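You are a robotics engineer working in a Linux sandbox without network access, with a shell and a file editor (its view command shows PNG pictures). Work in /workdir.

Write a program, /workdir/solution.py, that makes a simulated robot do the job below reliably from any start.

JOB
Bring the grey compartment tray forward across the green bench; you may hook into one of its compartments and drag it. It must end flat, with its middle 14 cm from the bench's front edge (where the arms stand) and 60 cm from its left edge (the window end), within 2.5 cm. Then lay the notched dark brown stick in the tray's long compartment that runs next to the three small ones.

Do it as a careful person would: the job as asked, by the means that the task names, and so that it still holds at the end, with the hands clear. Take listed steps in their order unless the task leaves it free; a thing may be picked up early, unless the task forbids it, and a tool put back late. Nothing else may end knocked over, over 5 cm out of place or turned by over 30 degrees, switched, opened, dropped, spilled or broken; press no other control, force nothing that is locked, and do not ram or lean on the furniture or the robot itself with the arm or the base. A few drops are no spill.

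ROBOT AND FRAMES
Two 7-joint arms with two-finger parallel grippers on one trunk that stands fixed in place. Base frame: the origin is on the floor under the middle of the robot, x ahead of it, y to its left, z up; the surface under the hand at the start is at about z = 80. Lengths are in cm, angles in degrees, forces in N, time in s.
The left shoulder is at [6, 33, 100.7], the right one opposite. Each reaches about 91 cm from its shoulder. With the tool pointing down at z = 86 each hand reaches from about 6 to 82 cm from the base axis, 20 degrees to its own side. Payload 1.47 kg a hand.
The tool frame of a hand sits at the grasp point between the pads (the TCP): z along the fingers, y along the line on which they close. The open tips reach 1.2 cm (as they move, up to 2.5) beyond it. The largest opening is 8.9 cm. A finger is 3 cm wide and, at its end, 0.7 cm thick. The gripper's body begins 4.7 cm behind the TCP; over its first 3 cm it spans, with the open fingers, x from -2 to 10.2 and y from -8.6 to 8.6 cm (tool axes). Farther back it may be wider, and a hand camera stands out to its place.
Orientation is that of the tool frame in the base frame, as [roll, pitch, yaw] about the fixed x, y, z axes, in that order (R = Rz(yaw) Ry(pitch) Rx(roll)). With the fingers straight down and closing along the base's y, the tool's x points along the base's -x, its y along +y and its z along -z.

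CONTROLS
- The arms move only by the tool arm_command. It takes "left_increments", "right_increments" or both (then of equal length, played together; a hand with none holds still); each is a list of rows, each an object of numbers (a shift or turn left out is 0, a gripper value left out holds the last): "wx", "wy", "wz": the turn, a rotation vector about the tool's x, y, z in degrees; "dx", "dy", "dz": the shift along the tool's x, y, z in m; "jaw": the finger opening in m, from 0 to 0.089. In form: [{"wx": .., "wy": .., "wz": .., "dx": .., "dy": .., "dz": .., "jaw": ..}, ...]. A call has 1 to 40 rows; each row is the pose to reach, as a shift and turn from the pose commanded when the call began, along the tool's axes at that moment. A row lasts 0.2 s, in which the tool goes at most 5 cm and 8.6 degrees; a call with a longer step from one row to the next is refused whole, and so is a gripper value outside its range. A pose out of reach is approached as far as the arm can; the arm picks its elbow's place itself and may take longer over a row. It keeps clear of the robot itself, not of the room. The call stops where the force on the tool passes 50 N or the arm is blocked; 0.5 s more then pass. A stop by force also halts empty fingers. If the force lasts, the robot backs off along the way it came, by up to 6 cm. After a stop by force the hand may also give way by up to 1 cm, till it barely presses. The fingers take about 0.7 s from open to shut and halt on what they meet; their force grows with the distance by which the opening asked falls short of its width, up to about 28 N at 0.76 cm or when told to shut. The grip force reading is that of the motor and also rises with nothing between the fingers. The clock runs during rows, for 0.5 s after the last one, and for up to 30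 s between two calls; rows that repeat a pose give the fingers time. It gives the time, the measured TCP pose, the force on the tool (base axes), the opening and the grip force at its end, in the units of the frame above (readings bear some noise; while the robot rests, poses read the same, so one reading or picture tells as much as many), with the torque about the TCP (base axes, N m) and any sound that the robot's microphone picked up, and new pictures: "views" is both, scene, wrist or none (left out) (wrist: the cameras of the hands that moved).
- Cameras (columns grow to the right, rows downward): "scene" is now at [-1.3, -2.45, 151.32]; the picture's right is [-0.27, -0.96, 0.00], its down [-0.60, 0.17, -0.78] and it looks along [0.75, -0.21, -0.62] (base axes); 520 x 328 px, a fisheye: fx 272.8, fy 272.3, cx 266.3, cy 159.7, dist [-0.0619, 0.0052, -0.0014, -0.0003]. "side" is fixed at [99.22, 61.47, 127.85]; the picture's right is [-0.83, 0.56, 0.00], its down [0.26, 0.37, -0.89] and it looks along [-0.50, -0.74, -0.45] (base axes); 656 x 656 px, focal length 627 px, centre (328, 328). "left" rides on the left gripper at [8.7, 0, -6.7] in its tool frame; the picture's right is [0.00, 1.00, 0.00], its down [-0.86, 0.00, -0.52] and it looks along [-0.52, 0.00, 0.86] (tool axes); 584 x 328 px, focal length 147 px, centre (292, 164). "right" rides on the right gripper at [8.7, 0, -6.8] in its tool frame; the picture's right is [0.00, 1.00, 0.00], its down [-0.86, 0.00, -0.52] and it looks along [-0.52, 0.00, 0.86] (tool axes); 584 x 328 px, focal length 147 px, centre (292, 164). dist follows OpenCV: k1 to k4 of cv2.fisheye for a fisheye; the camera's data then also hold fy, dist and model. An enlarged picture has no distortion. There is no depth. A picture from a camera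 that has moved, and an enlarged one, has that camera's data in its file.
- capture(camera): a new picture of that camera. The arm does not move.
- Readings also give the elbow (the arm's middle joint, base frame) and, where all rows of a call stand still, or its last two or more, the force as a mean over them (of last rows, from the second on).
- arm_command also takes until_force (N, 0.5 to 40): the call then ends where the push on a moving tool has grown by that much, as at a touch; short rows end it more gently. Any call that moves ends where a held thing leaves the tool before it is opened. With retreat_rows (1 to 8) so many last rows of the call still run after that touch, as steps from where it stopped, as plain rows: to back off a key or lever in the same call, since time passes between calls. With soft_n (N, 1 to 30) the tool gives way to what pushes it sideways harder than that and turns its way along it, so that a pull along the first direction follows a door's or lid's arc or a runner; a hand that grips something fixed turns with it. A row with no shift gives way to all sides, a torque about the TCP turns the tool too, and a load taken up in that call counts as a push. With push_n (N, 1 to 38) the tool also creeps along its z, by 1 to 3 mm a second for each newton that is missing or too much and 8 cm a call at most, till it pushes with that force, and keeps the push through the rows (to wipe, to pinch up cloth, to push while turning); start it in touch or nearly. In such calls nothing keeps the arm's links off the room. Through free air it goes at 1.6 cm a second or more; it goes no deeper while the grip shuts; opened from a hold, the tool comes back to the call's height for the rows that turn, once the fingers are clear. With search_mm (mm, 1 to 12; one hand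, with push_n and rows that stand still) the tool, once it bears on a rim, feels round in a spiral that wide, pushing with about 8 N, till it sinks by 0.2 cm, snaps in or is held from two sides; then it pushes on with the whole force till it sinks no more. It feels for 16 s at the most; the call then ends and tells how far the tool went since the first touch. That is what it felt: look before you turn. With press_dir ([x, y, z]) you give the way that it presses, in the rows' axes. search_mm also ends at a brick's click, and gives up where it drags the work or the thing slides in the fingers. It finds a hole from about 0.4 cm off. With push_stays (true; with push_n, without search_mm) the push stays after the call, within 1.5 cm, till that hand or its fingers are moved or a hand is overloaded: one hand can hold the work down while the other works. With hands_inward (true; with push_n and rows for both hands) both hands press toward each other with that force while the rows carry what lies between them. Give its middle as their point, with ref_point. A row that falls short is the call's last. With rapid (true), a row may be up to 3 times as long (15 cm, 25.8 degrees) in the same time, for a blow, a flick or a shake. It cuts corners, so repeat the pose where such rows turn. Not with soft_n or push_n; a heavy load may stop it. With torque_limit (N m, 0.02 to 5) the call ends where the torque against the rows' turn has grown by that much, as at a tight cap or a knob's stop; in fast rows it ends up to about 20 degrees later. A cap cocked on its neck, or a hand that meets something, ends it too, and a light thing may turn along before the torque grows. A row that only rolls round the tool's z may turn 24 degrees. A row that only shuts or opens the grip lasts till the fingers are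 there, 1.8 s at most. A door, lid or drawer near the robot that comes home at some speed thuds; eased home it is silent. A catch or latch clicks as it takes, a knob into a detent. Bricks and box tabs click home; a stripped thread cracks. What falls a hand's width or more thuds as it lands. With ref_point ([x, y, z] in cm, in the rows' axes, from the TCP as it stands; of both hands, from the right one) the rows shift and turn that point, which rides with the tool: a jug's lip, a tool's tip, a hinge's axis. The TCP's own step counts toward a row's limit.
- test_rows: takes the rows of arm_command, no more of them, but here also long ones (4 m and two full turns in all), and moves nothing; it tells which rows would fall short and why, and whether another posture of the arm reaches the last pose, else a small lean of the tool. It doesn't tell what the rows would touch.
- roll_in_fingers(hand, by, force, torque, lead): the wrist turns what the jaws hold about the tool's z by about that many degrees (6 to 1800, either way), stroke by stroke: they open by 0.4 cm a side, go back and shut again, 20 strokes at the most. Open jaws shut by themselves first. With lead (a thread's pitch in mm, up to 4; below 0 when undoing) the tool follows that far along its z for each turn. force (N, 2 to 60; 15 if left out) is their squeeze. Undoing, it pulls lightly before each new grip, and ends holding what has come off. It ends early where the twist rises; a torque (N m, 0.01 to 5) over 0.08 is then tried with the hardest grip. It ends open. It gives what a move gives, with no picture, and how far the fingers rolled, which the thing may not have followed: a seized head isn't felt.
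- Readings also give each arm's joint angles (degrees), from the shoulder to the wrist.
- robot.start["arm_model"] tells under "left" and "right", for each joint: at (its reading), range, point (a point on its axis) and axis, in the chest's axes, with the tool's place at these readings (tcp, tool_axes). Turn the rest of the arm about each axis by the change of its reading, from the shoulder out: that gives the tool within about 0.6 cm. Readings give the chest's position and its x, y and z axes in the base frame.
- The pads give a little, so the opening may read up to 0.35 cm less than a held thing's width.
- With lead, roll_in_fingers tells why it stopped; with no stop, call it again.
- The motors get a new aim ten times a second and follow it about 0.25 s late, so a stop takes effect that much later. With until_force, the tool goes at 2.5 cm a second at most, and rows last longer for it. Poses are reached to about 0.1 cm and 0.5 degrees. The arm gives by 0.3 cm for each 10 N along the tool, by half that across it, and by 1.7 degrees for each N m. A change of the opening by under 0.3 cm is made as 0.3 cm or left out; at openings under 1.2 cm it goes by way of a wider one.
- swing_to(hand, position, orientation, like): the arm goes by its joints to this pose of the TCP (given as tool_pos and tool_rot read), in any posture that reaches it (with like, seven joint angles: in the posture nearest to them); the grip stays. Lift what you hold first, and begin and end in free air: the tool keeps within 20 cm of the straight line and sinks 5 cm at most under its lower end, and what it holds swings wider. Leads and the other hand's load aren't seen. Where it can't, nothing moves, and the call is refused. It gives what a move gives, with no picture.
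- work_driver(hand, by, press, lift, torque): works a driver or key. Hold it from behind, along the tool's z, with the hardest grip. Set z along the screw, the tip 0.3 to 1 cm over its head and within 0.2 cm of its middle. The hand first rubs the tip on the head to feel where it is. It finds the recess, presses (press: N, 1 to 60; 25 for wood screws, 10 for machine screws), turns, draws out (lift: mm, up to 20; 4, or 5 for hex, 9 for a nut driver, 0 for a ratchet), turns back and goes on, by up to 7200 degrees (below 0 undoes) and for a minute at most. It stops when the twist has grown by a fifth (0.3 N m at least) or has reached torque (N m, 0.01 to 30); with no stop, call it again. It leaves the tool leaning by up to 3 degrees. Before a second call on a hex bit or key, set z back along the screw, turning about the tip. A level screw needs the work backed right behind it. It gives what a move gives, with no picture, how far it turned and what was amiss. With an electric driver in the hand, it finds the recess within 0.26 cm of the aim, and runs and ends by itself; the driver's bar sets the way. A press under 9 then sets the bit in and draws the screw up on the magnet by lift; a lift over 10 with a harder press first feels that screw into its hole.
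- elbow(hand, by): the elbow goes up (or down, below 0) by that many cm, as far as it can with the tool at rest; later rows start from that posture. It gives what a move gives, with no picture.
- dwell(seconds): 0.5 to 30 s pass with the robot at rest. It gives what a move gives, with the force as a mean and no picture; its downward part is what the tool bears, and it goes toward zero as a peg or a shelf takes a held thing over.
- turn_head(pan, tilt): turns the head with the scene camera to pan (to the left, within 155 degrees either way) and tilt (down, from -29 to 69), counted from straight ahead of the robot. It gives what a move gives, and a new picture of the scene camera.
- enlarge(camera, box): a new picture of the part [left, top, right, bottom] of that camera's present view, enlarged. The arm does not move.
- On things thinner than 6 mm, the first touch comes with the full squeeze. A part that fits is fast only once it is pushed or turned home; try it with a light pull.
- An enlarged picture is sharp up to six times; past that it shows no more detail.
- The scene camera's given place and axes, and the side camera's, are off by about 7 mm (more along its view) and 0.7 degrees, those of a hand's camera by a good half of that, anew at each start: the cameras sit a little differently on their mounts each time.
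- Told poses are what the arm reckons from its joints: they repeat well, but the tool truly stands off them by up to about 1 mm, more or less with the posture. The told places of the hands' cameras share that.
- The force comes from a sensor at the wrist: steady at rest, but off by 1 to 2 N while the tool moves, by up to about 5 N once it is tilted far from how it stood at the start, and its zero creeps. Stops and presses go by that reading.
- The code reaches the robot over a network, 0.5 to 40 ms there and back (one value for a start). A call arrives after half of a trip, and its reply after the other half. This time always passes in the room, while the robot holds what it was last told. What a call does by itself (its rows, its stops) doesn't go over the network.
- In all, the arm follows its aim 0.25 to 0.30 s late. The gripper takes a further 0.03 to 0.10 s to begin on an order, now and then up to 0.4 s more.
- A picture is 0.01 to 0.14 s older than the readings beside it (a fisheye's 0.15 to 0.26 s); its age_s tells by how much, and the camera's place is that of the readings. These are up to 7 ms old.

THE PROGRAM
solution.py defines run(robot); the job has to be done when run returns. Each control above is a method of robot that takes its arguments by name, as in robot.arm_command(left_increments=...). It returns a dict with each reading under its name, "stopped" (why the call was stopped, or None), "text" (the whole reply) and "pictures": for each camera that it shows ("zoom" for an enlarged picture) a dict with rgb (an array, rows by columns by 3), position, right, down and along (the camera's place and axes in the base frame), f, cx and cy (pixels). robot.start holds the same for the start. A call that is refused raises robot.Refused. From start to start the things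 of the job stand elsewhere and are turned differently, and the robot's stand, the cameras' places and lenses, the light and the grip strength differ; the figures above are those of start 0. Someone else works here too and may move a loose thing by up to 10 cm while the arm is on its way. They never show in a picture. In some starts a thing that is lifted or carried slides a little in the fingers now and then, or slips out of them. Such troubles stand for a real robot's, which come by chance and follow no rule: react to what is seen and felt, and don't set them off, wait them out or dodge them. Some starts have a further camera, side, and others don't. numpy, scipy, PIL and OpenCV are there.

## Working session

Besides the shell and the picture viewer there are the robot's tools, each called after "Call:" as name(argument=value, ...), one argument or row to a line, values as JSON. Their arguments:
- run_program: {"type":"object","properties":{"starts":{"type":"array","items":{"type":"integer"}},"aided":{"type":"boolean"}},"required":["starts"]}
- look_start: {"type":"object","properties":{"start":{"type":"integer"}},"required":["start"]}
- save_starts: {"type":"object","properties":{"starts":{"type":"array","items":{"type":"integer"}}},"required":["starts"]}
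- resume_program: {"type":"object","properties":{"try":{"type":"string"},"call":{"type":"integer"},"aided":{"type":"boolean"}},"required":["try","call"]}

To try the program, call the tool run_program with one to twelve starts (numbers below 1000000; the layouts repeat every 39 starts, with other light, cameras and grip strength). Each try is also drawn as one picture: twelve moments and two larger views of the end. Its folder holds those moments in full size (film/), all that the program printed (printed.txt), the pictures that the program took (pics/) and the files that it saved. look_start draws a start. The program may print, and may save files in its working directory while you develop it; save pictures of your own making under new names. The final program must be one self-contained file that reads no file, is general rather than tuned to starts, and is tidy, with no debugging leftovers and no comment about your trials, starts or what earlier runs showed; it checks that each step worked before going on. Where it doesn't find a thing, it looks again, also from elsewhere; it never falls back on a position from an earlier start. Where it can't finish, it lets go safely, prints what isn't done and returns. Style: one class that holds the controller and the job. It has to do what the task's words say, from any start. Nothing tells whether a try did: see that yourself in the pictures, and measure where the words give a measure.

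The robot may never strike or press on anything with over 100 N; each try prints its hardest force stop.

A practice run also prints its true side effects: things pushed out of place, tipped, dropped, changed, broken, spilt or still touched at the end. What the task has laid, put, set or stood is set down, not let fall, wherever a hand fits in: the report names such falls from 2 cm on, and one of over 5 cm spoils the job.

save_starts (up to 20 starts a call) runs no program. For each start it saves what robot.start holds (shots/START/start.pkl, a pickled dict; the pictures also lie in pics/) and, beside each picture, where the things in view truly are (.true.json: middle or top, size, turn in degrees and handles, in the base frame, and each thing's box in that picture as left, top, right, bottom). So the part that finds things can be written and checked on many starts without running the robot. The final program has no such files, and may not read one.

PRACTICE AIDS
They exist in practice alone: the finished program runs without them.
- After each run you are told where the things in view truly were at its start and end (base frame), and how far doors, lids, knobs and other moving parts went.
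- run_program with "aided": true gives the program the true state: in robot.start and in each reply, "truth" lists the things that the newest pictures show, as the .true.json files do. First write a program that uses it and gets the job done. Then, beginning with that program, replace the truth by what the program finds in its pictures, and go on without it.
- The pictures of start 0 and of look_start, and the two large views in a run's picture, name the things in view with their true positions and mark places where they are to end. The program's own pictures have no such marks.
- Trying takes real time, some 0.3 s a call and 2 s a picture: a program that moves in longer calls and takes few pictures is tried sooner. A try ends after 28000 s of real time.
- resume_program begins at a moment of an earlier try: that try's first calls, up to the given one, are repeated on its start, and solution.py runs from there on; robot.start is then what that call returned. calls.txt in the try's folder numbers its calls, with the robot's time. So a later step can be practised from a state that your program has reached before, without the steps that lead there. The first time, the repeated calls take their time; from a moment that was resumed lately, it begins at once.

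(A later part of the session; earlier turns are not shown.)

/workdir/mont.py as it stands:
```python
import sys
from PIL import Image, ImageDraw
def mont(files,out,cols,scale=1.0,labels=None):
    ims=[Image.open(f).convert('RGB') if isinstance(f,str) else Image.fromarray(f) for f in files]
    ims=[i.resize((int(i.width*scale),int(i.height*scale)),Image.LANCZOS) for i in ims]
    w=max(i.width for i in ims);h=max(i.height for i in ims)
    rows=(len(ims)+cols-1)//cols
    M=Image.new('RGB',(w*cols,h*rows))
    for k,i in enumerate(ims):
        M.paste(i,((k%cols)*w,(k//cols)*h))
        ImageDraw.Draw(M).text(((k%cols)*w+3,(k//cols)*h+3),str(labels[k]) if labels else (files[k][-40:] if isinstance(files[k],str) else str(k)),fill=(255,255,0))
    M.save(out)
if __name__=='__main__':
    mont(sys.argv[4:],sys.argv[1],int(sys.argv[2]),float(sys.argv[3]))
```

View /workdir/pics/m_side.png

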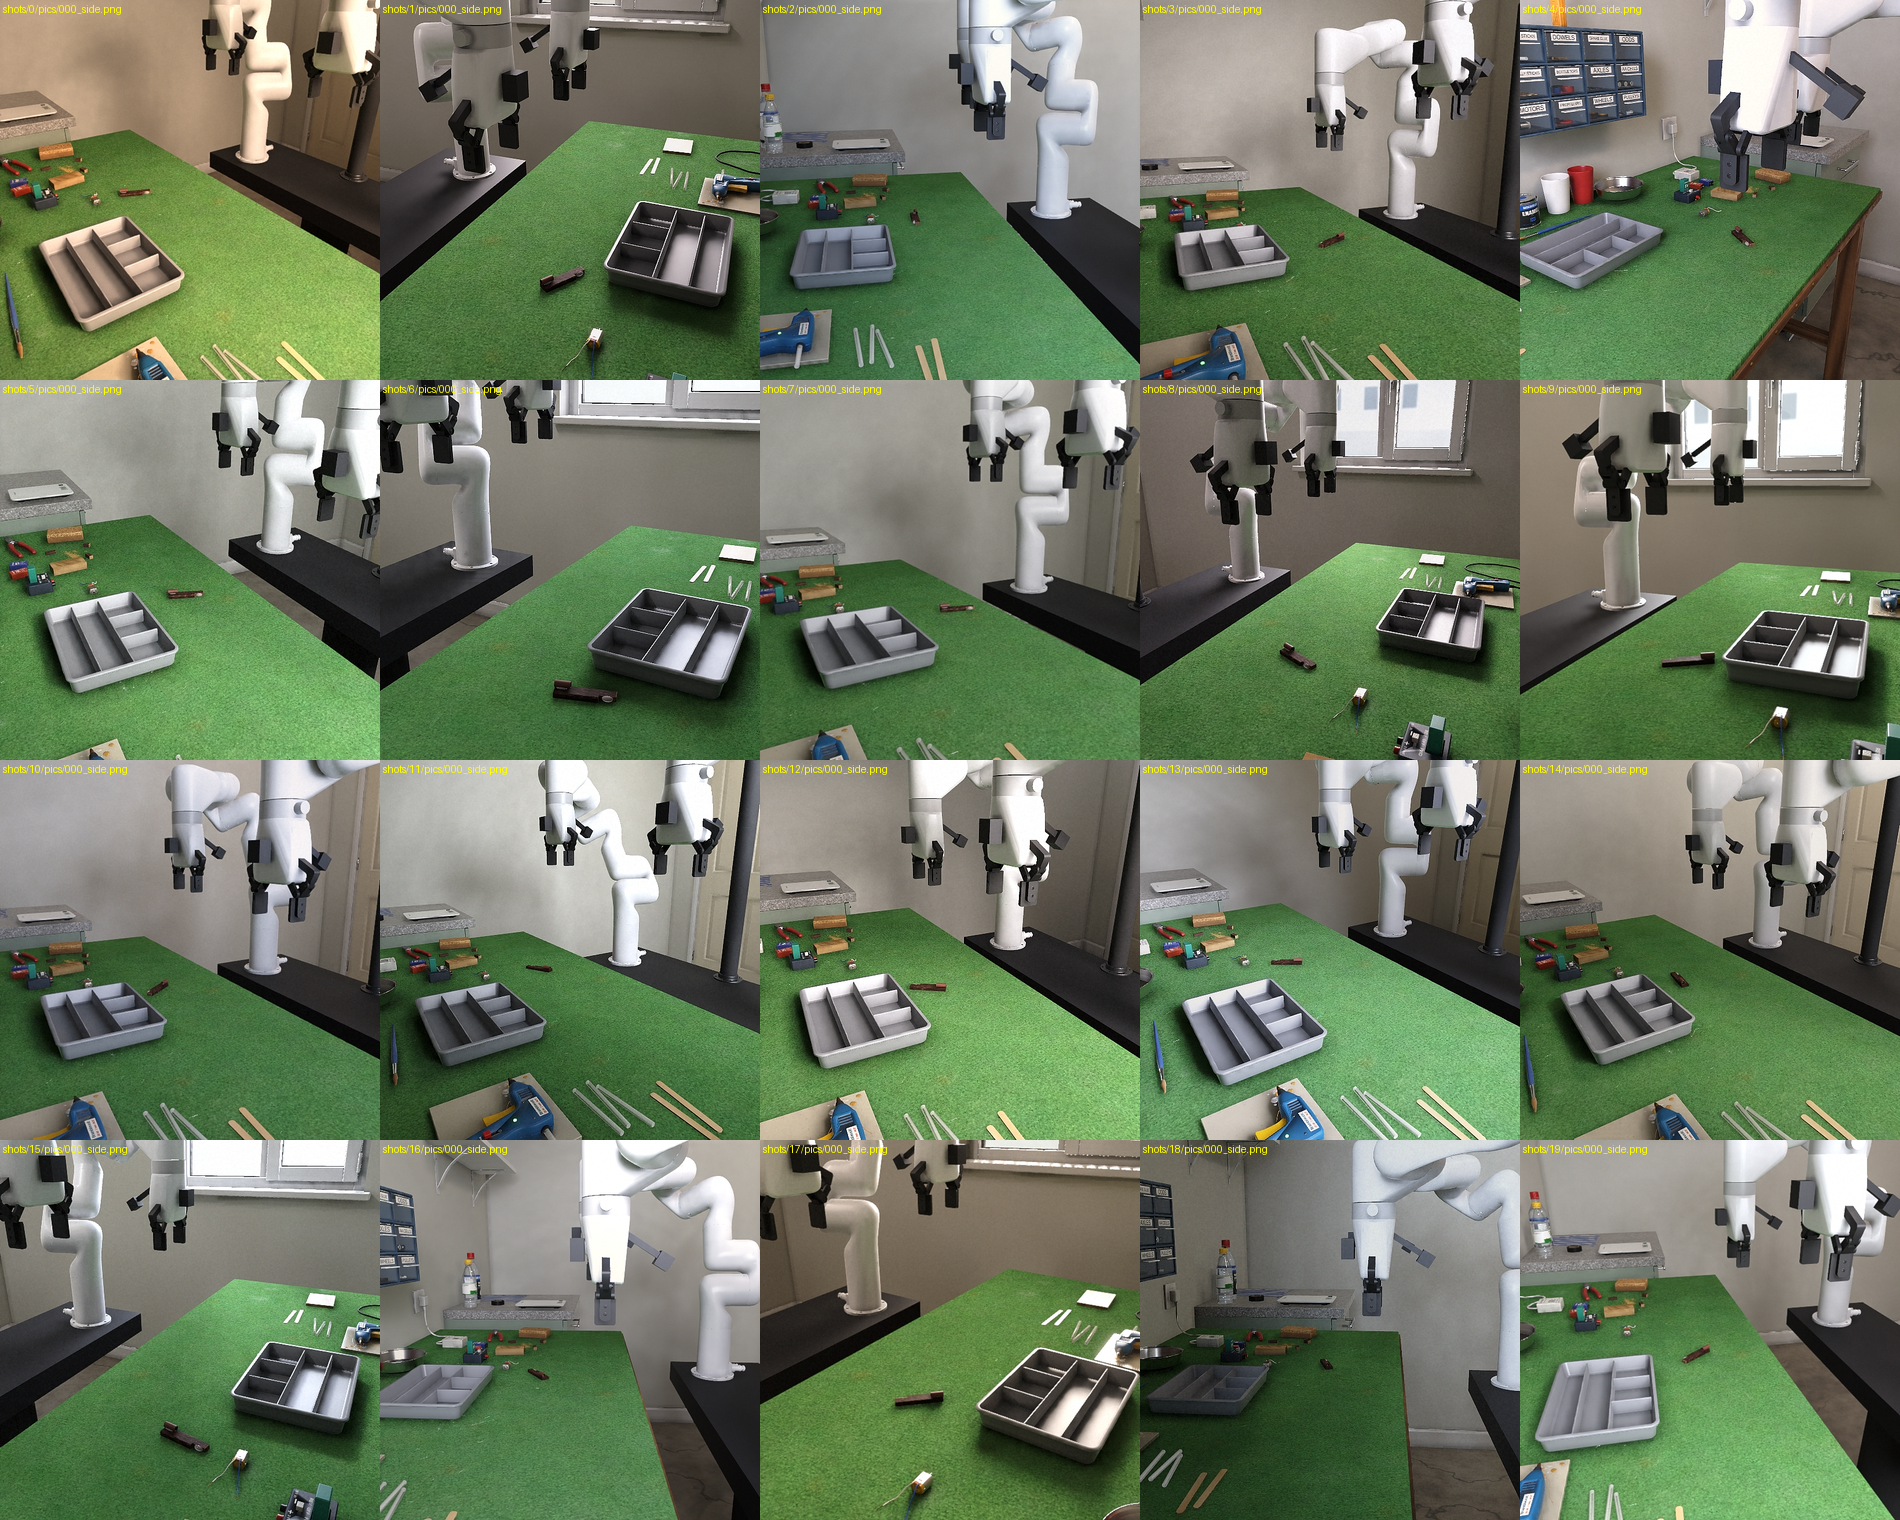

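View /workdir/pics/m_scene.png

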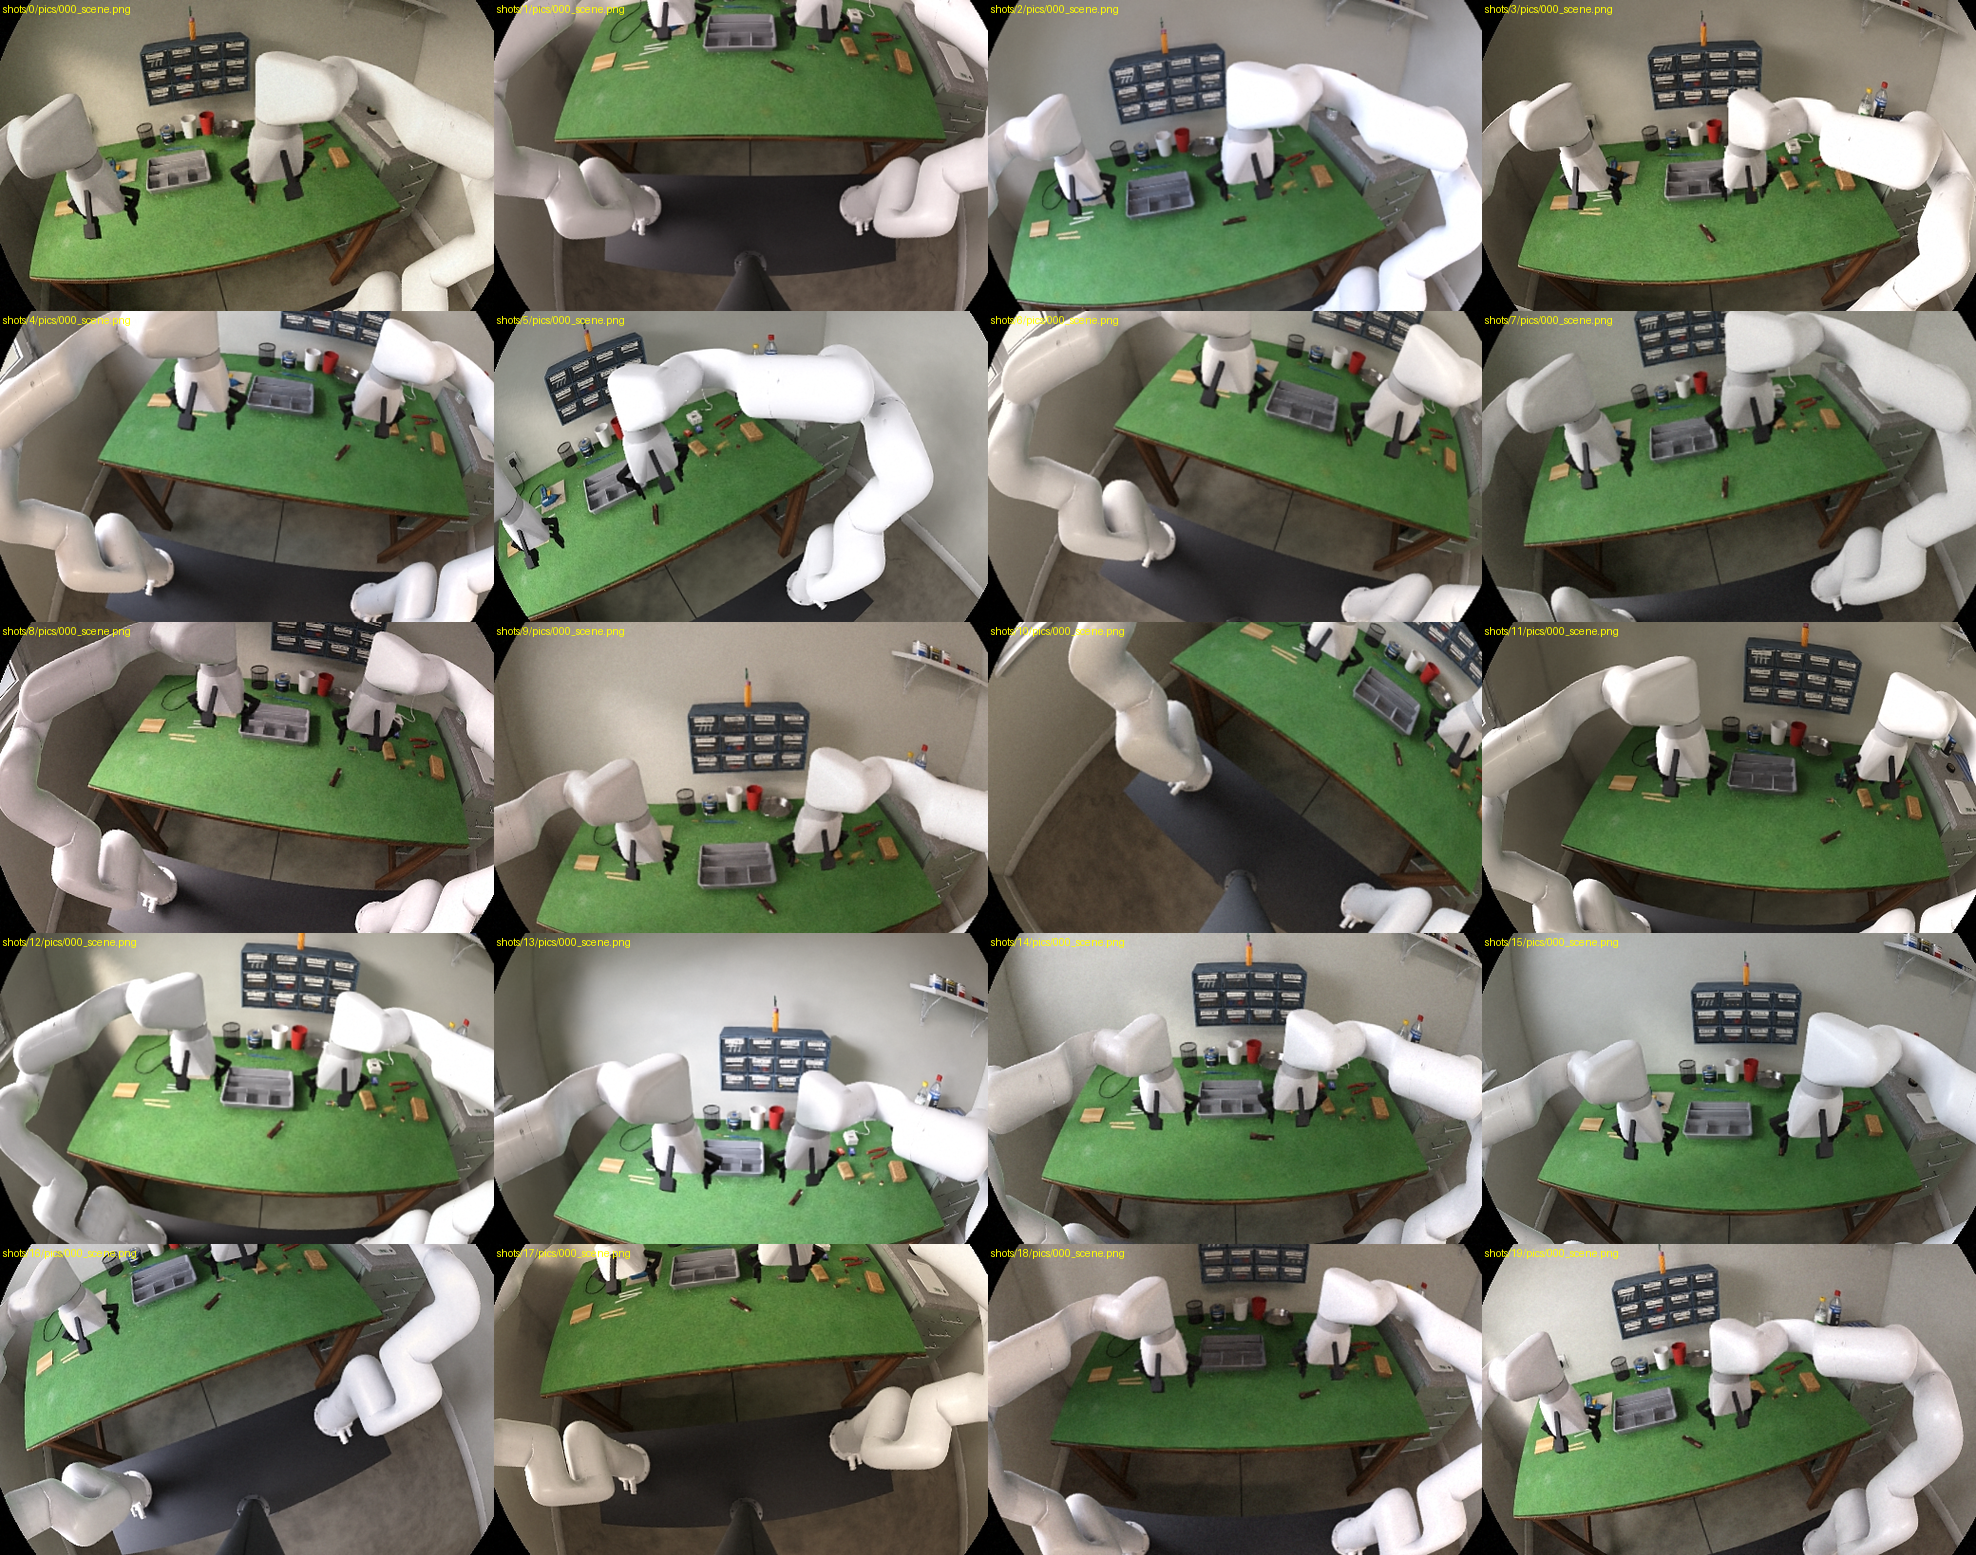

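```bash
cd /workdir; mkdir -p dev; cat > dev/base.py <<'E'
import numpy as np, pickle, cv2
from scipy.spatial.transform import Rotation as Rot
DOWN=np.diag([-1.,1.,-1.])
def ori(yaw=0,lean=0):
    return Rot.from_euler('z',yaw,degrees=True).as_matrix()@Rot.from_euler('y',-lean,degrees=True).as_matrix()@DOWN
class B:
    def __init__(s,robot):
        s.r=robot; s.st=dict(robot.start); s.n=0; s.log=[]
    def up(s,rep):
        s.st.update(rep); return rep
    def pose(s,h):
        return np.array(s.st[h+'_tool_pos'],float),Rot.from_euler('xyz',s.st[h+'_tool_rot'],degrees=True).as_matrix()
    def rows(s,h,p,R,jaw=None,step=4.,turn=7.):
        p0,R0=s.pose(h)
        p=p0 if p is None else np.array(p,float); R=R0 if R is None else R
        d=R0.T@(p-p0); w=Rot.from_matrix(R0.T@R).as_rotvec(degrees=True)
        n=int(max(1,np.ceil(np.linalg.norm(d)/step),np.ceil(np.linalg.norm(w)/turn)))
        out=[]
        for k in range(1,n+1):
            t=k/n
            r=dict(zip(('dx','dy','dz','wx','wy','wz'),map(float,np.r_[d*t/100,w*t])))
            if jaw is not None: r['jaw']=jaw/100
            out.append(r)
        return out
    def move(s,h,p=None,R=None,jaw=None,step=4.,**kw):
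        rep=s.up(s.r.arm_command(**{h+'_increments':s.rows(h,p,R,jaw,step)},**kw))
        print('move',h,p,'->',rep[h+'_tool_pos'],rep[h+'_tool_rot'],rep[h+'_force'],rep[h+'_finger_gap'],rep[h+'_grasp_force'],rep[h+'_joint angles'],rep['stopped'],rep['clock'])
        return rep
    def save(s,name,pic,rep):
        s.log.append(dict(name=name,pic=pic,st={k:v for k,v in s.st.items() if k not in('pictures',)}))
        pickle.dump(s.log,open('log.pkl','wb'))
    def cap(s,c,name=''):
        rep=s.up(s.r.capture(camera=c)); s.save(name or c,rep['pictures'][c],rep); return rep
    def zoom(s,c,box,name=''):
        rep=s.up(s.r.enlarge(camera=c,box=[int(b) for b in box])); p=rep['pictures']['zoom']; s.save(name or c+'_zoom',p,rep)
        print('zoom',c,box,{k:(v.shape if k=='rgb' else v) for k,v in p.items()})
        return rep
def proj(pic,P):
    d=np.asarray(P,float)-pic['position']
    z=d@pic['along']
    return np.stack([pic['cx']+pic['f']*(d@pic['right'])/z,pic['cy']+pic['f']*(d@pic['down'])/z],-1)
E
cat dev/base.py > solution.py; cat >> solution.py <<'E'
def run(robot):
    b=B(robot)
    print(robot.start['truth'])
    side=robot.start['pictures']['side']
    def sz(P,half):
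        u=proj(side,P); b.zoom('side',[u[0]-half,u[1]-half,u[0]+half,u[1]+half])
    sz([61.5,-20.8,80.9],55)
    sz([80.7,5.8,81.7],140)
    b.move('left',[45,60,110],ori(0,-31))
    b.cap('left')
    b.move('right',[40,-45,112],ori(0,0))
    rep=b.up(robot.turn_head(pan=0,tilt=48)); b.save('scene',rep['pictures']['scene'],rep)
    print(rep['text'])
    b.zoom('scene',[130,82,390,246])
    b.zoom('scene',[0,0,520,328])
    b.move('left',[70,8,100],ori(0,0))
    b.cap('left')
    b.zoom('left',[146,60,438,260])
    b.move('left',[60,25,100],ori(90-34,0))
    for j in (8.9,4,2,0):
        b.move('left',jaw=j)
        sz([60,25,102],90)
    b.cap('left')
    b.move('left',[45,35,110],ori(0,0),jaw=8.9)
    b.move('right',[61.5,-20.8,92],ori(-23,0))
    b.cap('right')
    rep=b.zoom('right',[219,100,365,230])
    print(rep['text'])
E
```

```text
(no output)
```

Call:
run_program(
  starts=[0],
  aided=true,
)

```text
start 0: the program ran to its end; ended at 21 s after 25 calls; force stops 0; side effects: none; picture: runs/002_start0/film.png
truly, at the start (base frame, cm): drawer tray middle [80.7, 5.8, 81.7], turned -90.0 degrees; green bench front strip top [50.5, 0.0, 80.0], turned -90.0 degrees; notched wooden stick middle [61.5, -20.8, 80.9], turned -113.0 degrees; tray top [82.1, 5.8, 80.4], turned -90.0 degrees
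truly, at the end (base frame, cm): drawer tray middle [80.7, 5.8, 81.7], turned -90.0 degrees; green bench front strip top [50.5, 0.0, 80.0], turned -90.0 degrees; notched wooden stick middle [61.5, -20.8, 80.9], turned -113.0 degrees; tray top [82.1, 5.8, 80.4], turned -90.0 degrees; white motor lead middle [71.4, -25.2, 80.9]; wired motor shaft middle [72.5, -20.4, 80.7], turned to 0.0 degrees (shut 0.0, open 360.0); wired motor middle [72.5, -22.3, 80.8], turned 90.0 degrees; white motor lead end middle [70.2, -27.9, 80.1], turned 26.0 degrees; blue motor lead middle [73.3, -25.6, 80.9]; black push-in terminal middle [80.7, -29.1, 80.9], turned to 0.0 degrees (shut 0.0, open 90.0); battery box switch middle [82.6, -30.0, 83.0], slid to -0.0 (shut 0.0, open 0.8); sawn pine block middle [75.0, -38.5, 81.0], turned 5.0 degrees; battery box middle [83.9, -30.0, 81.3], turned -90.0 degrees; rechargeable block battery middle [85.0, -30.0, 83.8], turned -90.0 degrees; wood offcut middle [68.0, -44.0, 80.5], turned -75.0 degrees; rechargeable block battery middle [87.3, -39.5, 80.8], turned -78.0 degrees
truly, parts that move: bottom left parts cabinet drawer slides from 0 (shut) to 125 (open) mm: 0 at the start, 0 to 0 on the way, 0 at the end; middle left parts cabinet drawer slides from 0 (shut) to 125 (open) mm: 0 at the start, 0 to 0 on the way, 0 at the end; glue gun trigger slides from 0 (shut) to 12 (open) mm: -0 at the start, -0 to -0 on the way, -0 at the end; battery box switch slides from 0 (shut) to 8 (open) mm: -0 at the start, -0 to -0 on the way, -0 at the end; black push-in terminal turns from 0 (shut) to 90 (open) degrees: 0 at the start, 0 to 0 on the way, 0 at the end; wired motor shaft turns from 0 (shut) to 360 (open) degrees: 0 at the start, 0 to 0 on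 the way, 0 at the end
27.85]), 'right': array([-0.8258,  0.5639,  0.    ]), 'down': array([ 0.256 ,  0.3749, -0.891 ]), 'along': array([-0.5025, -0.7359, -0.4539]), 'f': 2283.7, 'cx': -134.8, 'cy': 357.2, 'age_s': 0.092, 'rgb': (656, 656, 3)}
move left None -> [60.01, 25.04, 100.01] [180.0, -0.3, -124.0] [-0.2, 0.1, -0.1] 4.05 0.1 [130.0, -60.2, -80.8, 89.5, -59.6, 98.2, -79.8] None 14.2
zoom side [np.float64(365.11030881489006), np.float64(230.68274381182664), np.float64(545.11030881489), np.float64(410.68274381182664)] {'position': array([ 99.22,  61.47, 127.85]), 'right': array([-0.8258,  0.5639,  0.    ]), 'down': array([ 0.256 ,  0.3749, -0.891 ]), 'along': array([-0.5025, -0.7359, -0.4539]), 'f': 2283.7, 'cx': -134.8, 'cy': 357.2, 'age_s': 0.098, 'rgb': (656, 656, 3)}
move left None -> [60.01, 25.04, 100.01] [180.0, -0.3, -124.0] [-0.4, -0.4, 0.1] 2.03 0.1 [130.0, -60.2, -80.8, 89.5, -59.6, 98.2, -79.8] None 15.2
zoom side [np.float64(365.11030881489006), np.float64(230.68274381182664), np.float64(545.11030881489), np.float64(410.68274381182664)] {'position': array([ 99.22,  61.47, 127.85]), 'right': array([-0.8258,  0.5639,  0.    ]), 'down': array([ 0.256 ,  0.3749, -0.891 ]), 'along': array([-0.5025, -0.7359, -0.4539]), 'f': 2283.7, 'cx': -134.8, 'cy': 357.2, 'age_s': 0.07, 'rgb': (656, 656, 3)}
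move left None -> [60.01, 25.04, 100.01] [180.0, -0.3, -124.0] [-0.3, 0.0, 0.1] 0.0 20.7 [130.0, -60.2, -80.8, 89.5, -59.6, 98.2, -79.8] None 16.2
zoom side [np.float64(365.11030881489006), np.float64(230.68274381182664), np.float64(545.11030881489), np.float64(410.68274381182664)] {'position': array([ 99.22,  61.47, 127.85]), 'right': array([-0.8258,  0.5639,  0.    ]), 'down': array([ 0.256 ,  0.3749, -0.891 ]), 'along': array([-0.5025, -0.7359, -0.4539]), 'f': 2283.7, 'cx': -134.8, 'cy': 357.2, 'age_s': 0.066, 'rgb': (656, 656, 3)}
move left [45, 35, 110] -> [44.93, 35.02, 110.01] [180.0, 0.2, 179.9] [-0.1, -0.2, -0.1] 8.87 0.1 [104.4, -68.7, -49.9, 106.4, -54.2, 118.1, -132.2] None 18.6
move right [61.5, -20.8, 92] -> [61.57, -20.85, 92.04] [-179.8, -0.2, 157.1] [0.1, 1.0, -0.1] 8.87 0.0 [144.9, -35.7, -119.4, 95.3, -32.9, 69.2, -123.8] None 21.1
zoom right [219, 100, 365, 230] {'position': array([ 53.48, -17.5 ,  98.78]), 'right': array([ 0.3889,  0.9213, -0.0029]), 'down': array([ 0.7907, -0.3321,  0.5143]), 'along': array([ 0.4728, -0.2023, -0.8576]), 'f': 371.0, 'cx': 292.0, 'cy': 161.5, 'age_s': 0.07, 'rgb': (328, 584, 3)}
2.52 times; it has an f, cx and cy of its own
```

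```bash
cd /workdir; ls runs/002_start0 runs/002_start0/pics; cut -c1-330 runs/002_start0/printed.txt | head -40; cat runs/002_start0/calls.txt | cut -c1-150
```

```text
runs/002_start0:
calls.txt
film
film.png
log.pkl
pics
printed.txt
solution.py

runs/002_start0/pics:
000_left.json
000_left.png
000_right.json
000_right.png
000_scene.json
000_scene.png
000_side.json
000_side.png
001_zoom.json
001_zoom.png
002_zoom.json
002_zoom.png
004_left.json
004_left.png
007_scene.json
007_scene.png
008_zoom.json
008_zoom.png
009_zoom.json
009_zoom.png
011_left.json
011_left.png
012_zoom.json
012_zoom.png
016_zoom.json
016_zoom.png
018_zoom.json
018_zoom.png
020_zoom.json
020_zoom.png
022_zoom.json
022_zoom.png
023_left.json
023_left.png
027_right.json
027_right.png
028_zoom.json
028_zoom.png
[{'name': 'drawer tray', 'centre': [80.7, 5.8, 81.7], 'size': [26.0, 20.0, 3.5], 'yaw': -90.0, 'tilt': 0, 'foot_top_z': [80.0, 83.5]}, {'name': 'green bench front strip', 'top': [50.5, 0.0, 80.0], 'size': [140.0, 23.0], 'yaw': -90.0}, {'name': 'notched wooden stick', 'centre': [61.5, -20.8, 80.9], 'size': [2.0, 8.4, 1.8], 'yaw':
zoom side [np.float64(178.25311715515164), np.float64(281.2863446807743), np.float64(288.25311715515164), np.float64(391.2863446807743)] {'position': array([ 99.22,  61.47, 127.85]), 'right': array([-0.8258,  0.5639,  0.    ]), 'down': array([ 0.256 ,  0.3749, -0.891 ]), 'along': array([-0.5025, -0.7359, -0.4539]), 'f': 3736.9, 
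zoom side [np.float64(46.36662854887672), np.float64(324.43687696796707), np.float64(326.36662854887675), np.float64(604.436876967967)] {'position': array([ 99.22,  61.47, 127.85]), 'right': array([-0.8258,  0.5639,  0.    ]), 'down': array([ 0.256 ,  0.3749, -0.891 ]), 'along': array([-0.5025, -0.7359, -0.4539]), 'f': 1468.1, '
move left [45, 60, 110] -> [44.82, 59.01, 110.04] [-179.7, -30.3, 179.7] [1.1, -0.8, -1.0] 8.87 0.1 [119.8, -66.0, -63.0, 54.5, -80.6, 155.3, -175.6] None 3.1
move right [40, -45, 112] -> [39.96, -44.99, 112.01] [179.8, 0.0, 180.0] [0.0, 0.9, -0.1] 8.87 0.1 [58.7, -44.4, -48.4, 110.9, -31.9, 100.3, -166.5] None 5.2
clock: 6.4
left_tool_pos: [44.78, 59.01, 110.03]
left_tool_rot: [-179.8, -30.3, 179.7]
left_force: [0.8, -0.4, -1.0]
left_ft_torque: [0.04, 0.18, -0.03]
left_finger_gap: 8.87
left_grasp_force: 0.2
left_joint angles: [119.7, -66.0, -63.0, 54.8, -80.6, 155.2, -175.6]
left_elbow: [22.8, 53.12, 114.78]
right_tool_pos: [39.97, -45.01, 112.03]
right_tool_rot: [180.0, 0.0, 180.0]
right_force: [0.1, 0.4, -0.4]
right_ft_torque: [-0.05, 0.01, 0.0]
right_finger_gap: 8.87
right_grasp_force: 0.1
right_joint angles: [58.6, -44.3, -48.3, 110.9, -32.0, 100.3, -166.5]
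right_elbow: [0.0, -50.4, 124.12]
chest position: [-0.01, 0.01, 100.7]
chest axes: [[1.0, 0.0, 0.0], [0.0, 1.0, 0.0], [0.0, 0.0, 1.0]]
head pan, tilt: [0.0, 48.1]
zoom scene [130, 82, 390, 246] {'position': array([-1.7800e+00,  1.0000e-02,  1.4987e+02]), 'right': array([ 6.e-04, -1.e+00,  0.e+00]), 'down': array([-7.438e-01, -5.000e-04, -6.684e-01]), 'along': array([ 6.684e-01,  4.000e-04, -7.438e-01]), 'f': 471.8, 'cx': 275.2, 'cy': 250.4, 'age_s': 0.221, 'rgb': (520, 520, 3)}
zoom scene [0, 0, 520, 328] {'position': array([-1.7800e+00,  1.0000e-02,  1.4987e+02]), 'right': array([ 6.e-04, -1.e+00,  0.e+00]), 'down': array([-7.438e-01, -5.000e-04, -6.684e-01]), 'along': array([ 6.684e-01,  4.000e-04, -7.438e-01]), 'f': 121.2, 'cx': 259.8, 'cy': 259.8, 'age_s': 0.241, 'rgb': (520, 520, 3)}
move left [70, 8, 100] -> [68.08, 12.05, 100.51] [179.7, -2.1, -179.8] [-0.2, 0.1, 0.0] 8.87 0.1 [175.6, -64.9, -93.3, 39.2, -70.1, 109.1, -142.6] None 10.0
zoom left [146, 60, 438, 260] {'position': array([ 59.57,  11.98, 107.58]), 'right': array([-0.0029,  1.    ,  0.0054]), 'down': array([ 8.745e-01, -1.000e-04,  4.851e-01]), 'along': array([ 0.485 ,  0.0061, -0.8745]), 'f': 241.1, 'cx': 292.0, 'cy': 170.6, 'age_s': 0.085, 'rgb': (328, 584, 3)}
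move left [60, 25, 100] -> [59.99, 25.08, 100.01] [180.0, -0.3, -124.0] [-0.4, -0.1, 0.0] 8.87 0.0 [129.8, -60.2, -80.8, 89.7, -59.7, 98.1, -79.8] None 12.3
move left None -> [60.01, 25.05, 100.01] [180.0, -0.3, -124.0] [-0.3, -0.1, -0.2] 8.87 0.1 [130.0, -60.2, -80.8, 89.5, -59.6, 98.2, -79.8] None 13.1
zoom side [np.float64(365.11030881489006), np.float64(230.68274381182664), np.float64(545.11030881489), np.float64(410.68274381182664)] {'position': array([ 99.22,  61.47, 127.85]), 'right': array([-0.8258,  0.5639,  0.    ]), 'down': array([ 0.256 ,  0.3749, -0.891 ]), 'along': array([-0.5025, -0.7359, -0.4539]), 'f': 2283.7, '
move left None -> [60.01, 25.04, 100.01] [180.0, -0.3, -124.0] [-0.2, 0.1, -0.1] 4.05 0.1 [130.0, -60.2, -80.8, 89.5, -59.6, 98.2, -79.8] None 14.2
zoom side [np.float64(365.11030881489006), np.float64(230.68274381182664), np.float64(545.11030881489), np.float64(410.68274381182664)] {'position': array([ 99.22,  61.47, 127.85]), 'right': array([-0.8258,  0.5639,  0.    ]), 'down': array([ 0.256 ,  0.3749, -0.891 ]), 'along': array([-0.5025, -0.7359, -0.4539]), 'f': 2283.7, '
move left None -> [60.01, 25.04, 100.01] [180.0, -0.3, -124.0] [-0.4, -0.4, 0.1] 2.03 0.1 [130.0, -60.2, -80.8, 89.5, -59.6, 98.2, -79.8] None 15.2
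zoom side [np.float64(365.11030881489006), np.float64(230.68274381182664), np.float64(545.11030881489), np.float64(410.68274381182664)] {'position': array([ 99.22,  61.47, 127.85]), 'right': array([-0.8258,  0.5639,  0.    ]), 'down': array([ 0.256 ,  0.3749, -0.891 ]), 'along': array([-0.5025, -0.7359, -0.4539]), 'f': 2283.7, '
move left None -> [60.01, 25.04, 100.01] [180.0, -0.3, -124.0] [-0.3, 0.0, 0.1] 0.0 20.7 [130.0, -60.2, -80.8, 89.5, -59.6, 98.2, -79.8] None 16.2
zoom side [np.float64(365.11030881489006), np.float64(230.68274381182664), np.float64(545.11030881489), np.float64(410.68274381182664)] {'position': array([ 99.22,  61.47, 127.85]), 'right': array([-0.8258,  0.5639,  0.    ]), 'down': array([ 0.256 ,  0.3749, -0.891 ]), 'along': array([-0.5025, -0.7359, -0.4539]), 'f': 2283.7, '
move left [45, 35, 110] -> [44.93, 35.02, 110.01] [180.0, 0.2, 179.9] [-0.1, -0.2, -0.1] 8.87 0.1 [104.4, -68.7, -49.9, 106.4, -54.2, 118.1, -132.2] None 18.6
move right [61.5, -20.8, 92] -> [61.57, -20.85, 92.04] [-179.8, -0.2, 157.1] [0.1, 1.0, -0.1] 8.87 0.0 [144.9, -35.7, -119.4, 95.3, -32.9, 69.2, -123.8] None 21.1
1 0.1 s enlarge
2 0.1 s enlarge
3 3.1 s arm_command
4 3.1 s capture
5 5.2 s arm_command
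6 6.4 s turn_head
7 6.4 s enlarge
8 6.4 s enlarge
9 10.0 s arm_command
10 10.0 s capture
11 10.0 s enlarge
12 12.3 s arm_command
13 13.1 s arm_command
14 13.1 s enlarge
15 14.2 s arm_command
16 14.2 s enlarge
17 15.2 s arm_command
18 15.2 s enlarge
19 16.2 s arm_command
20 16.2 s enlarge
21 16.2 s capture
22 18.6 s arm_command
23 21.1 s arm_command
24 21.1 s capture
25 21.1 s enlarge
```

```bash
cd /workdir; P=runs/002_start0/pics; python3 mont.py pics/a.png 3 0.9 $P/001_zoom.png $P/002_zoom.png $P/016_zoom.png $P/018_zoom.png $P/020_zoom.png $P/022_zoom.png;  python3 mont.py pics/b.png 3 1 $P/004_left.png $P/007_scene.png $P/011_left.png $P/012_zoom.png $P/023_left.png $P/027_right.png $P/028_zoom.png
```

```text
(no output)
```

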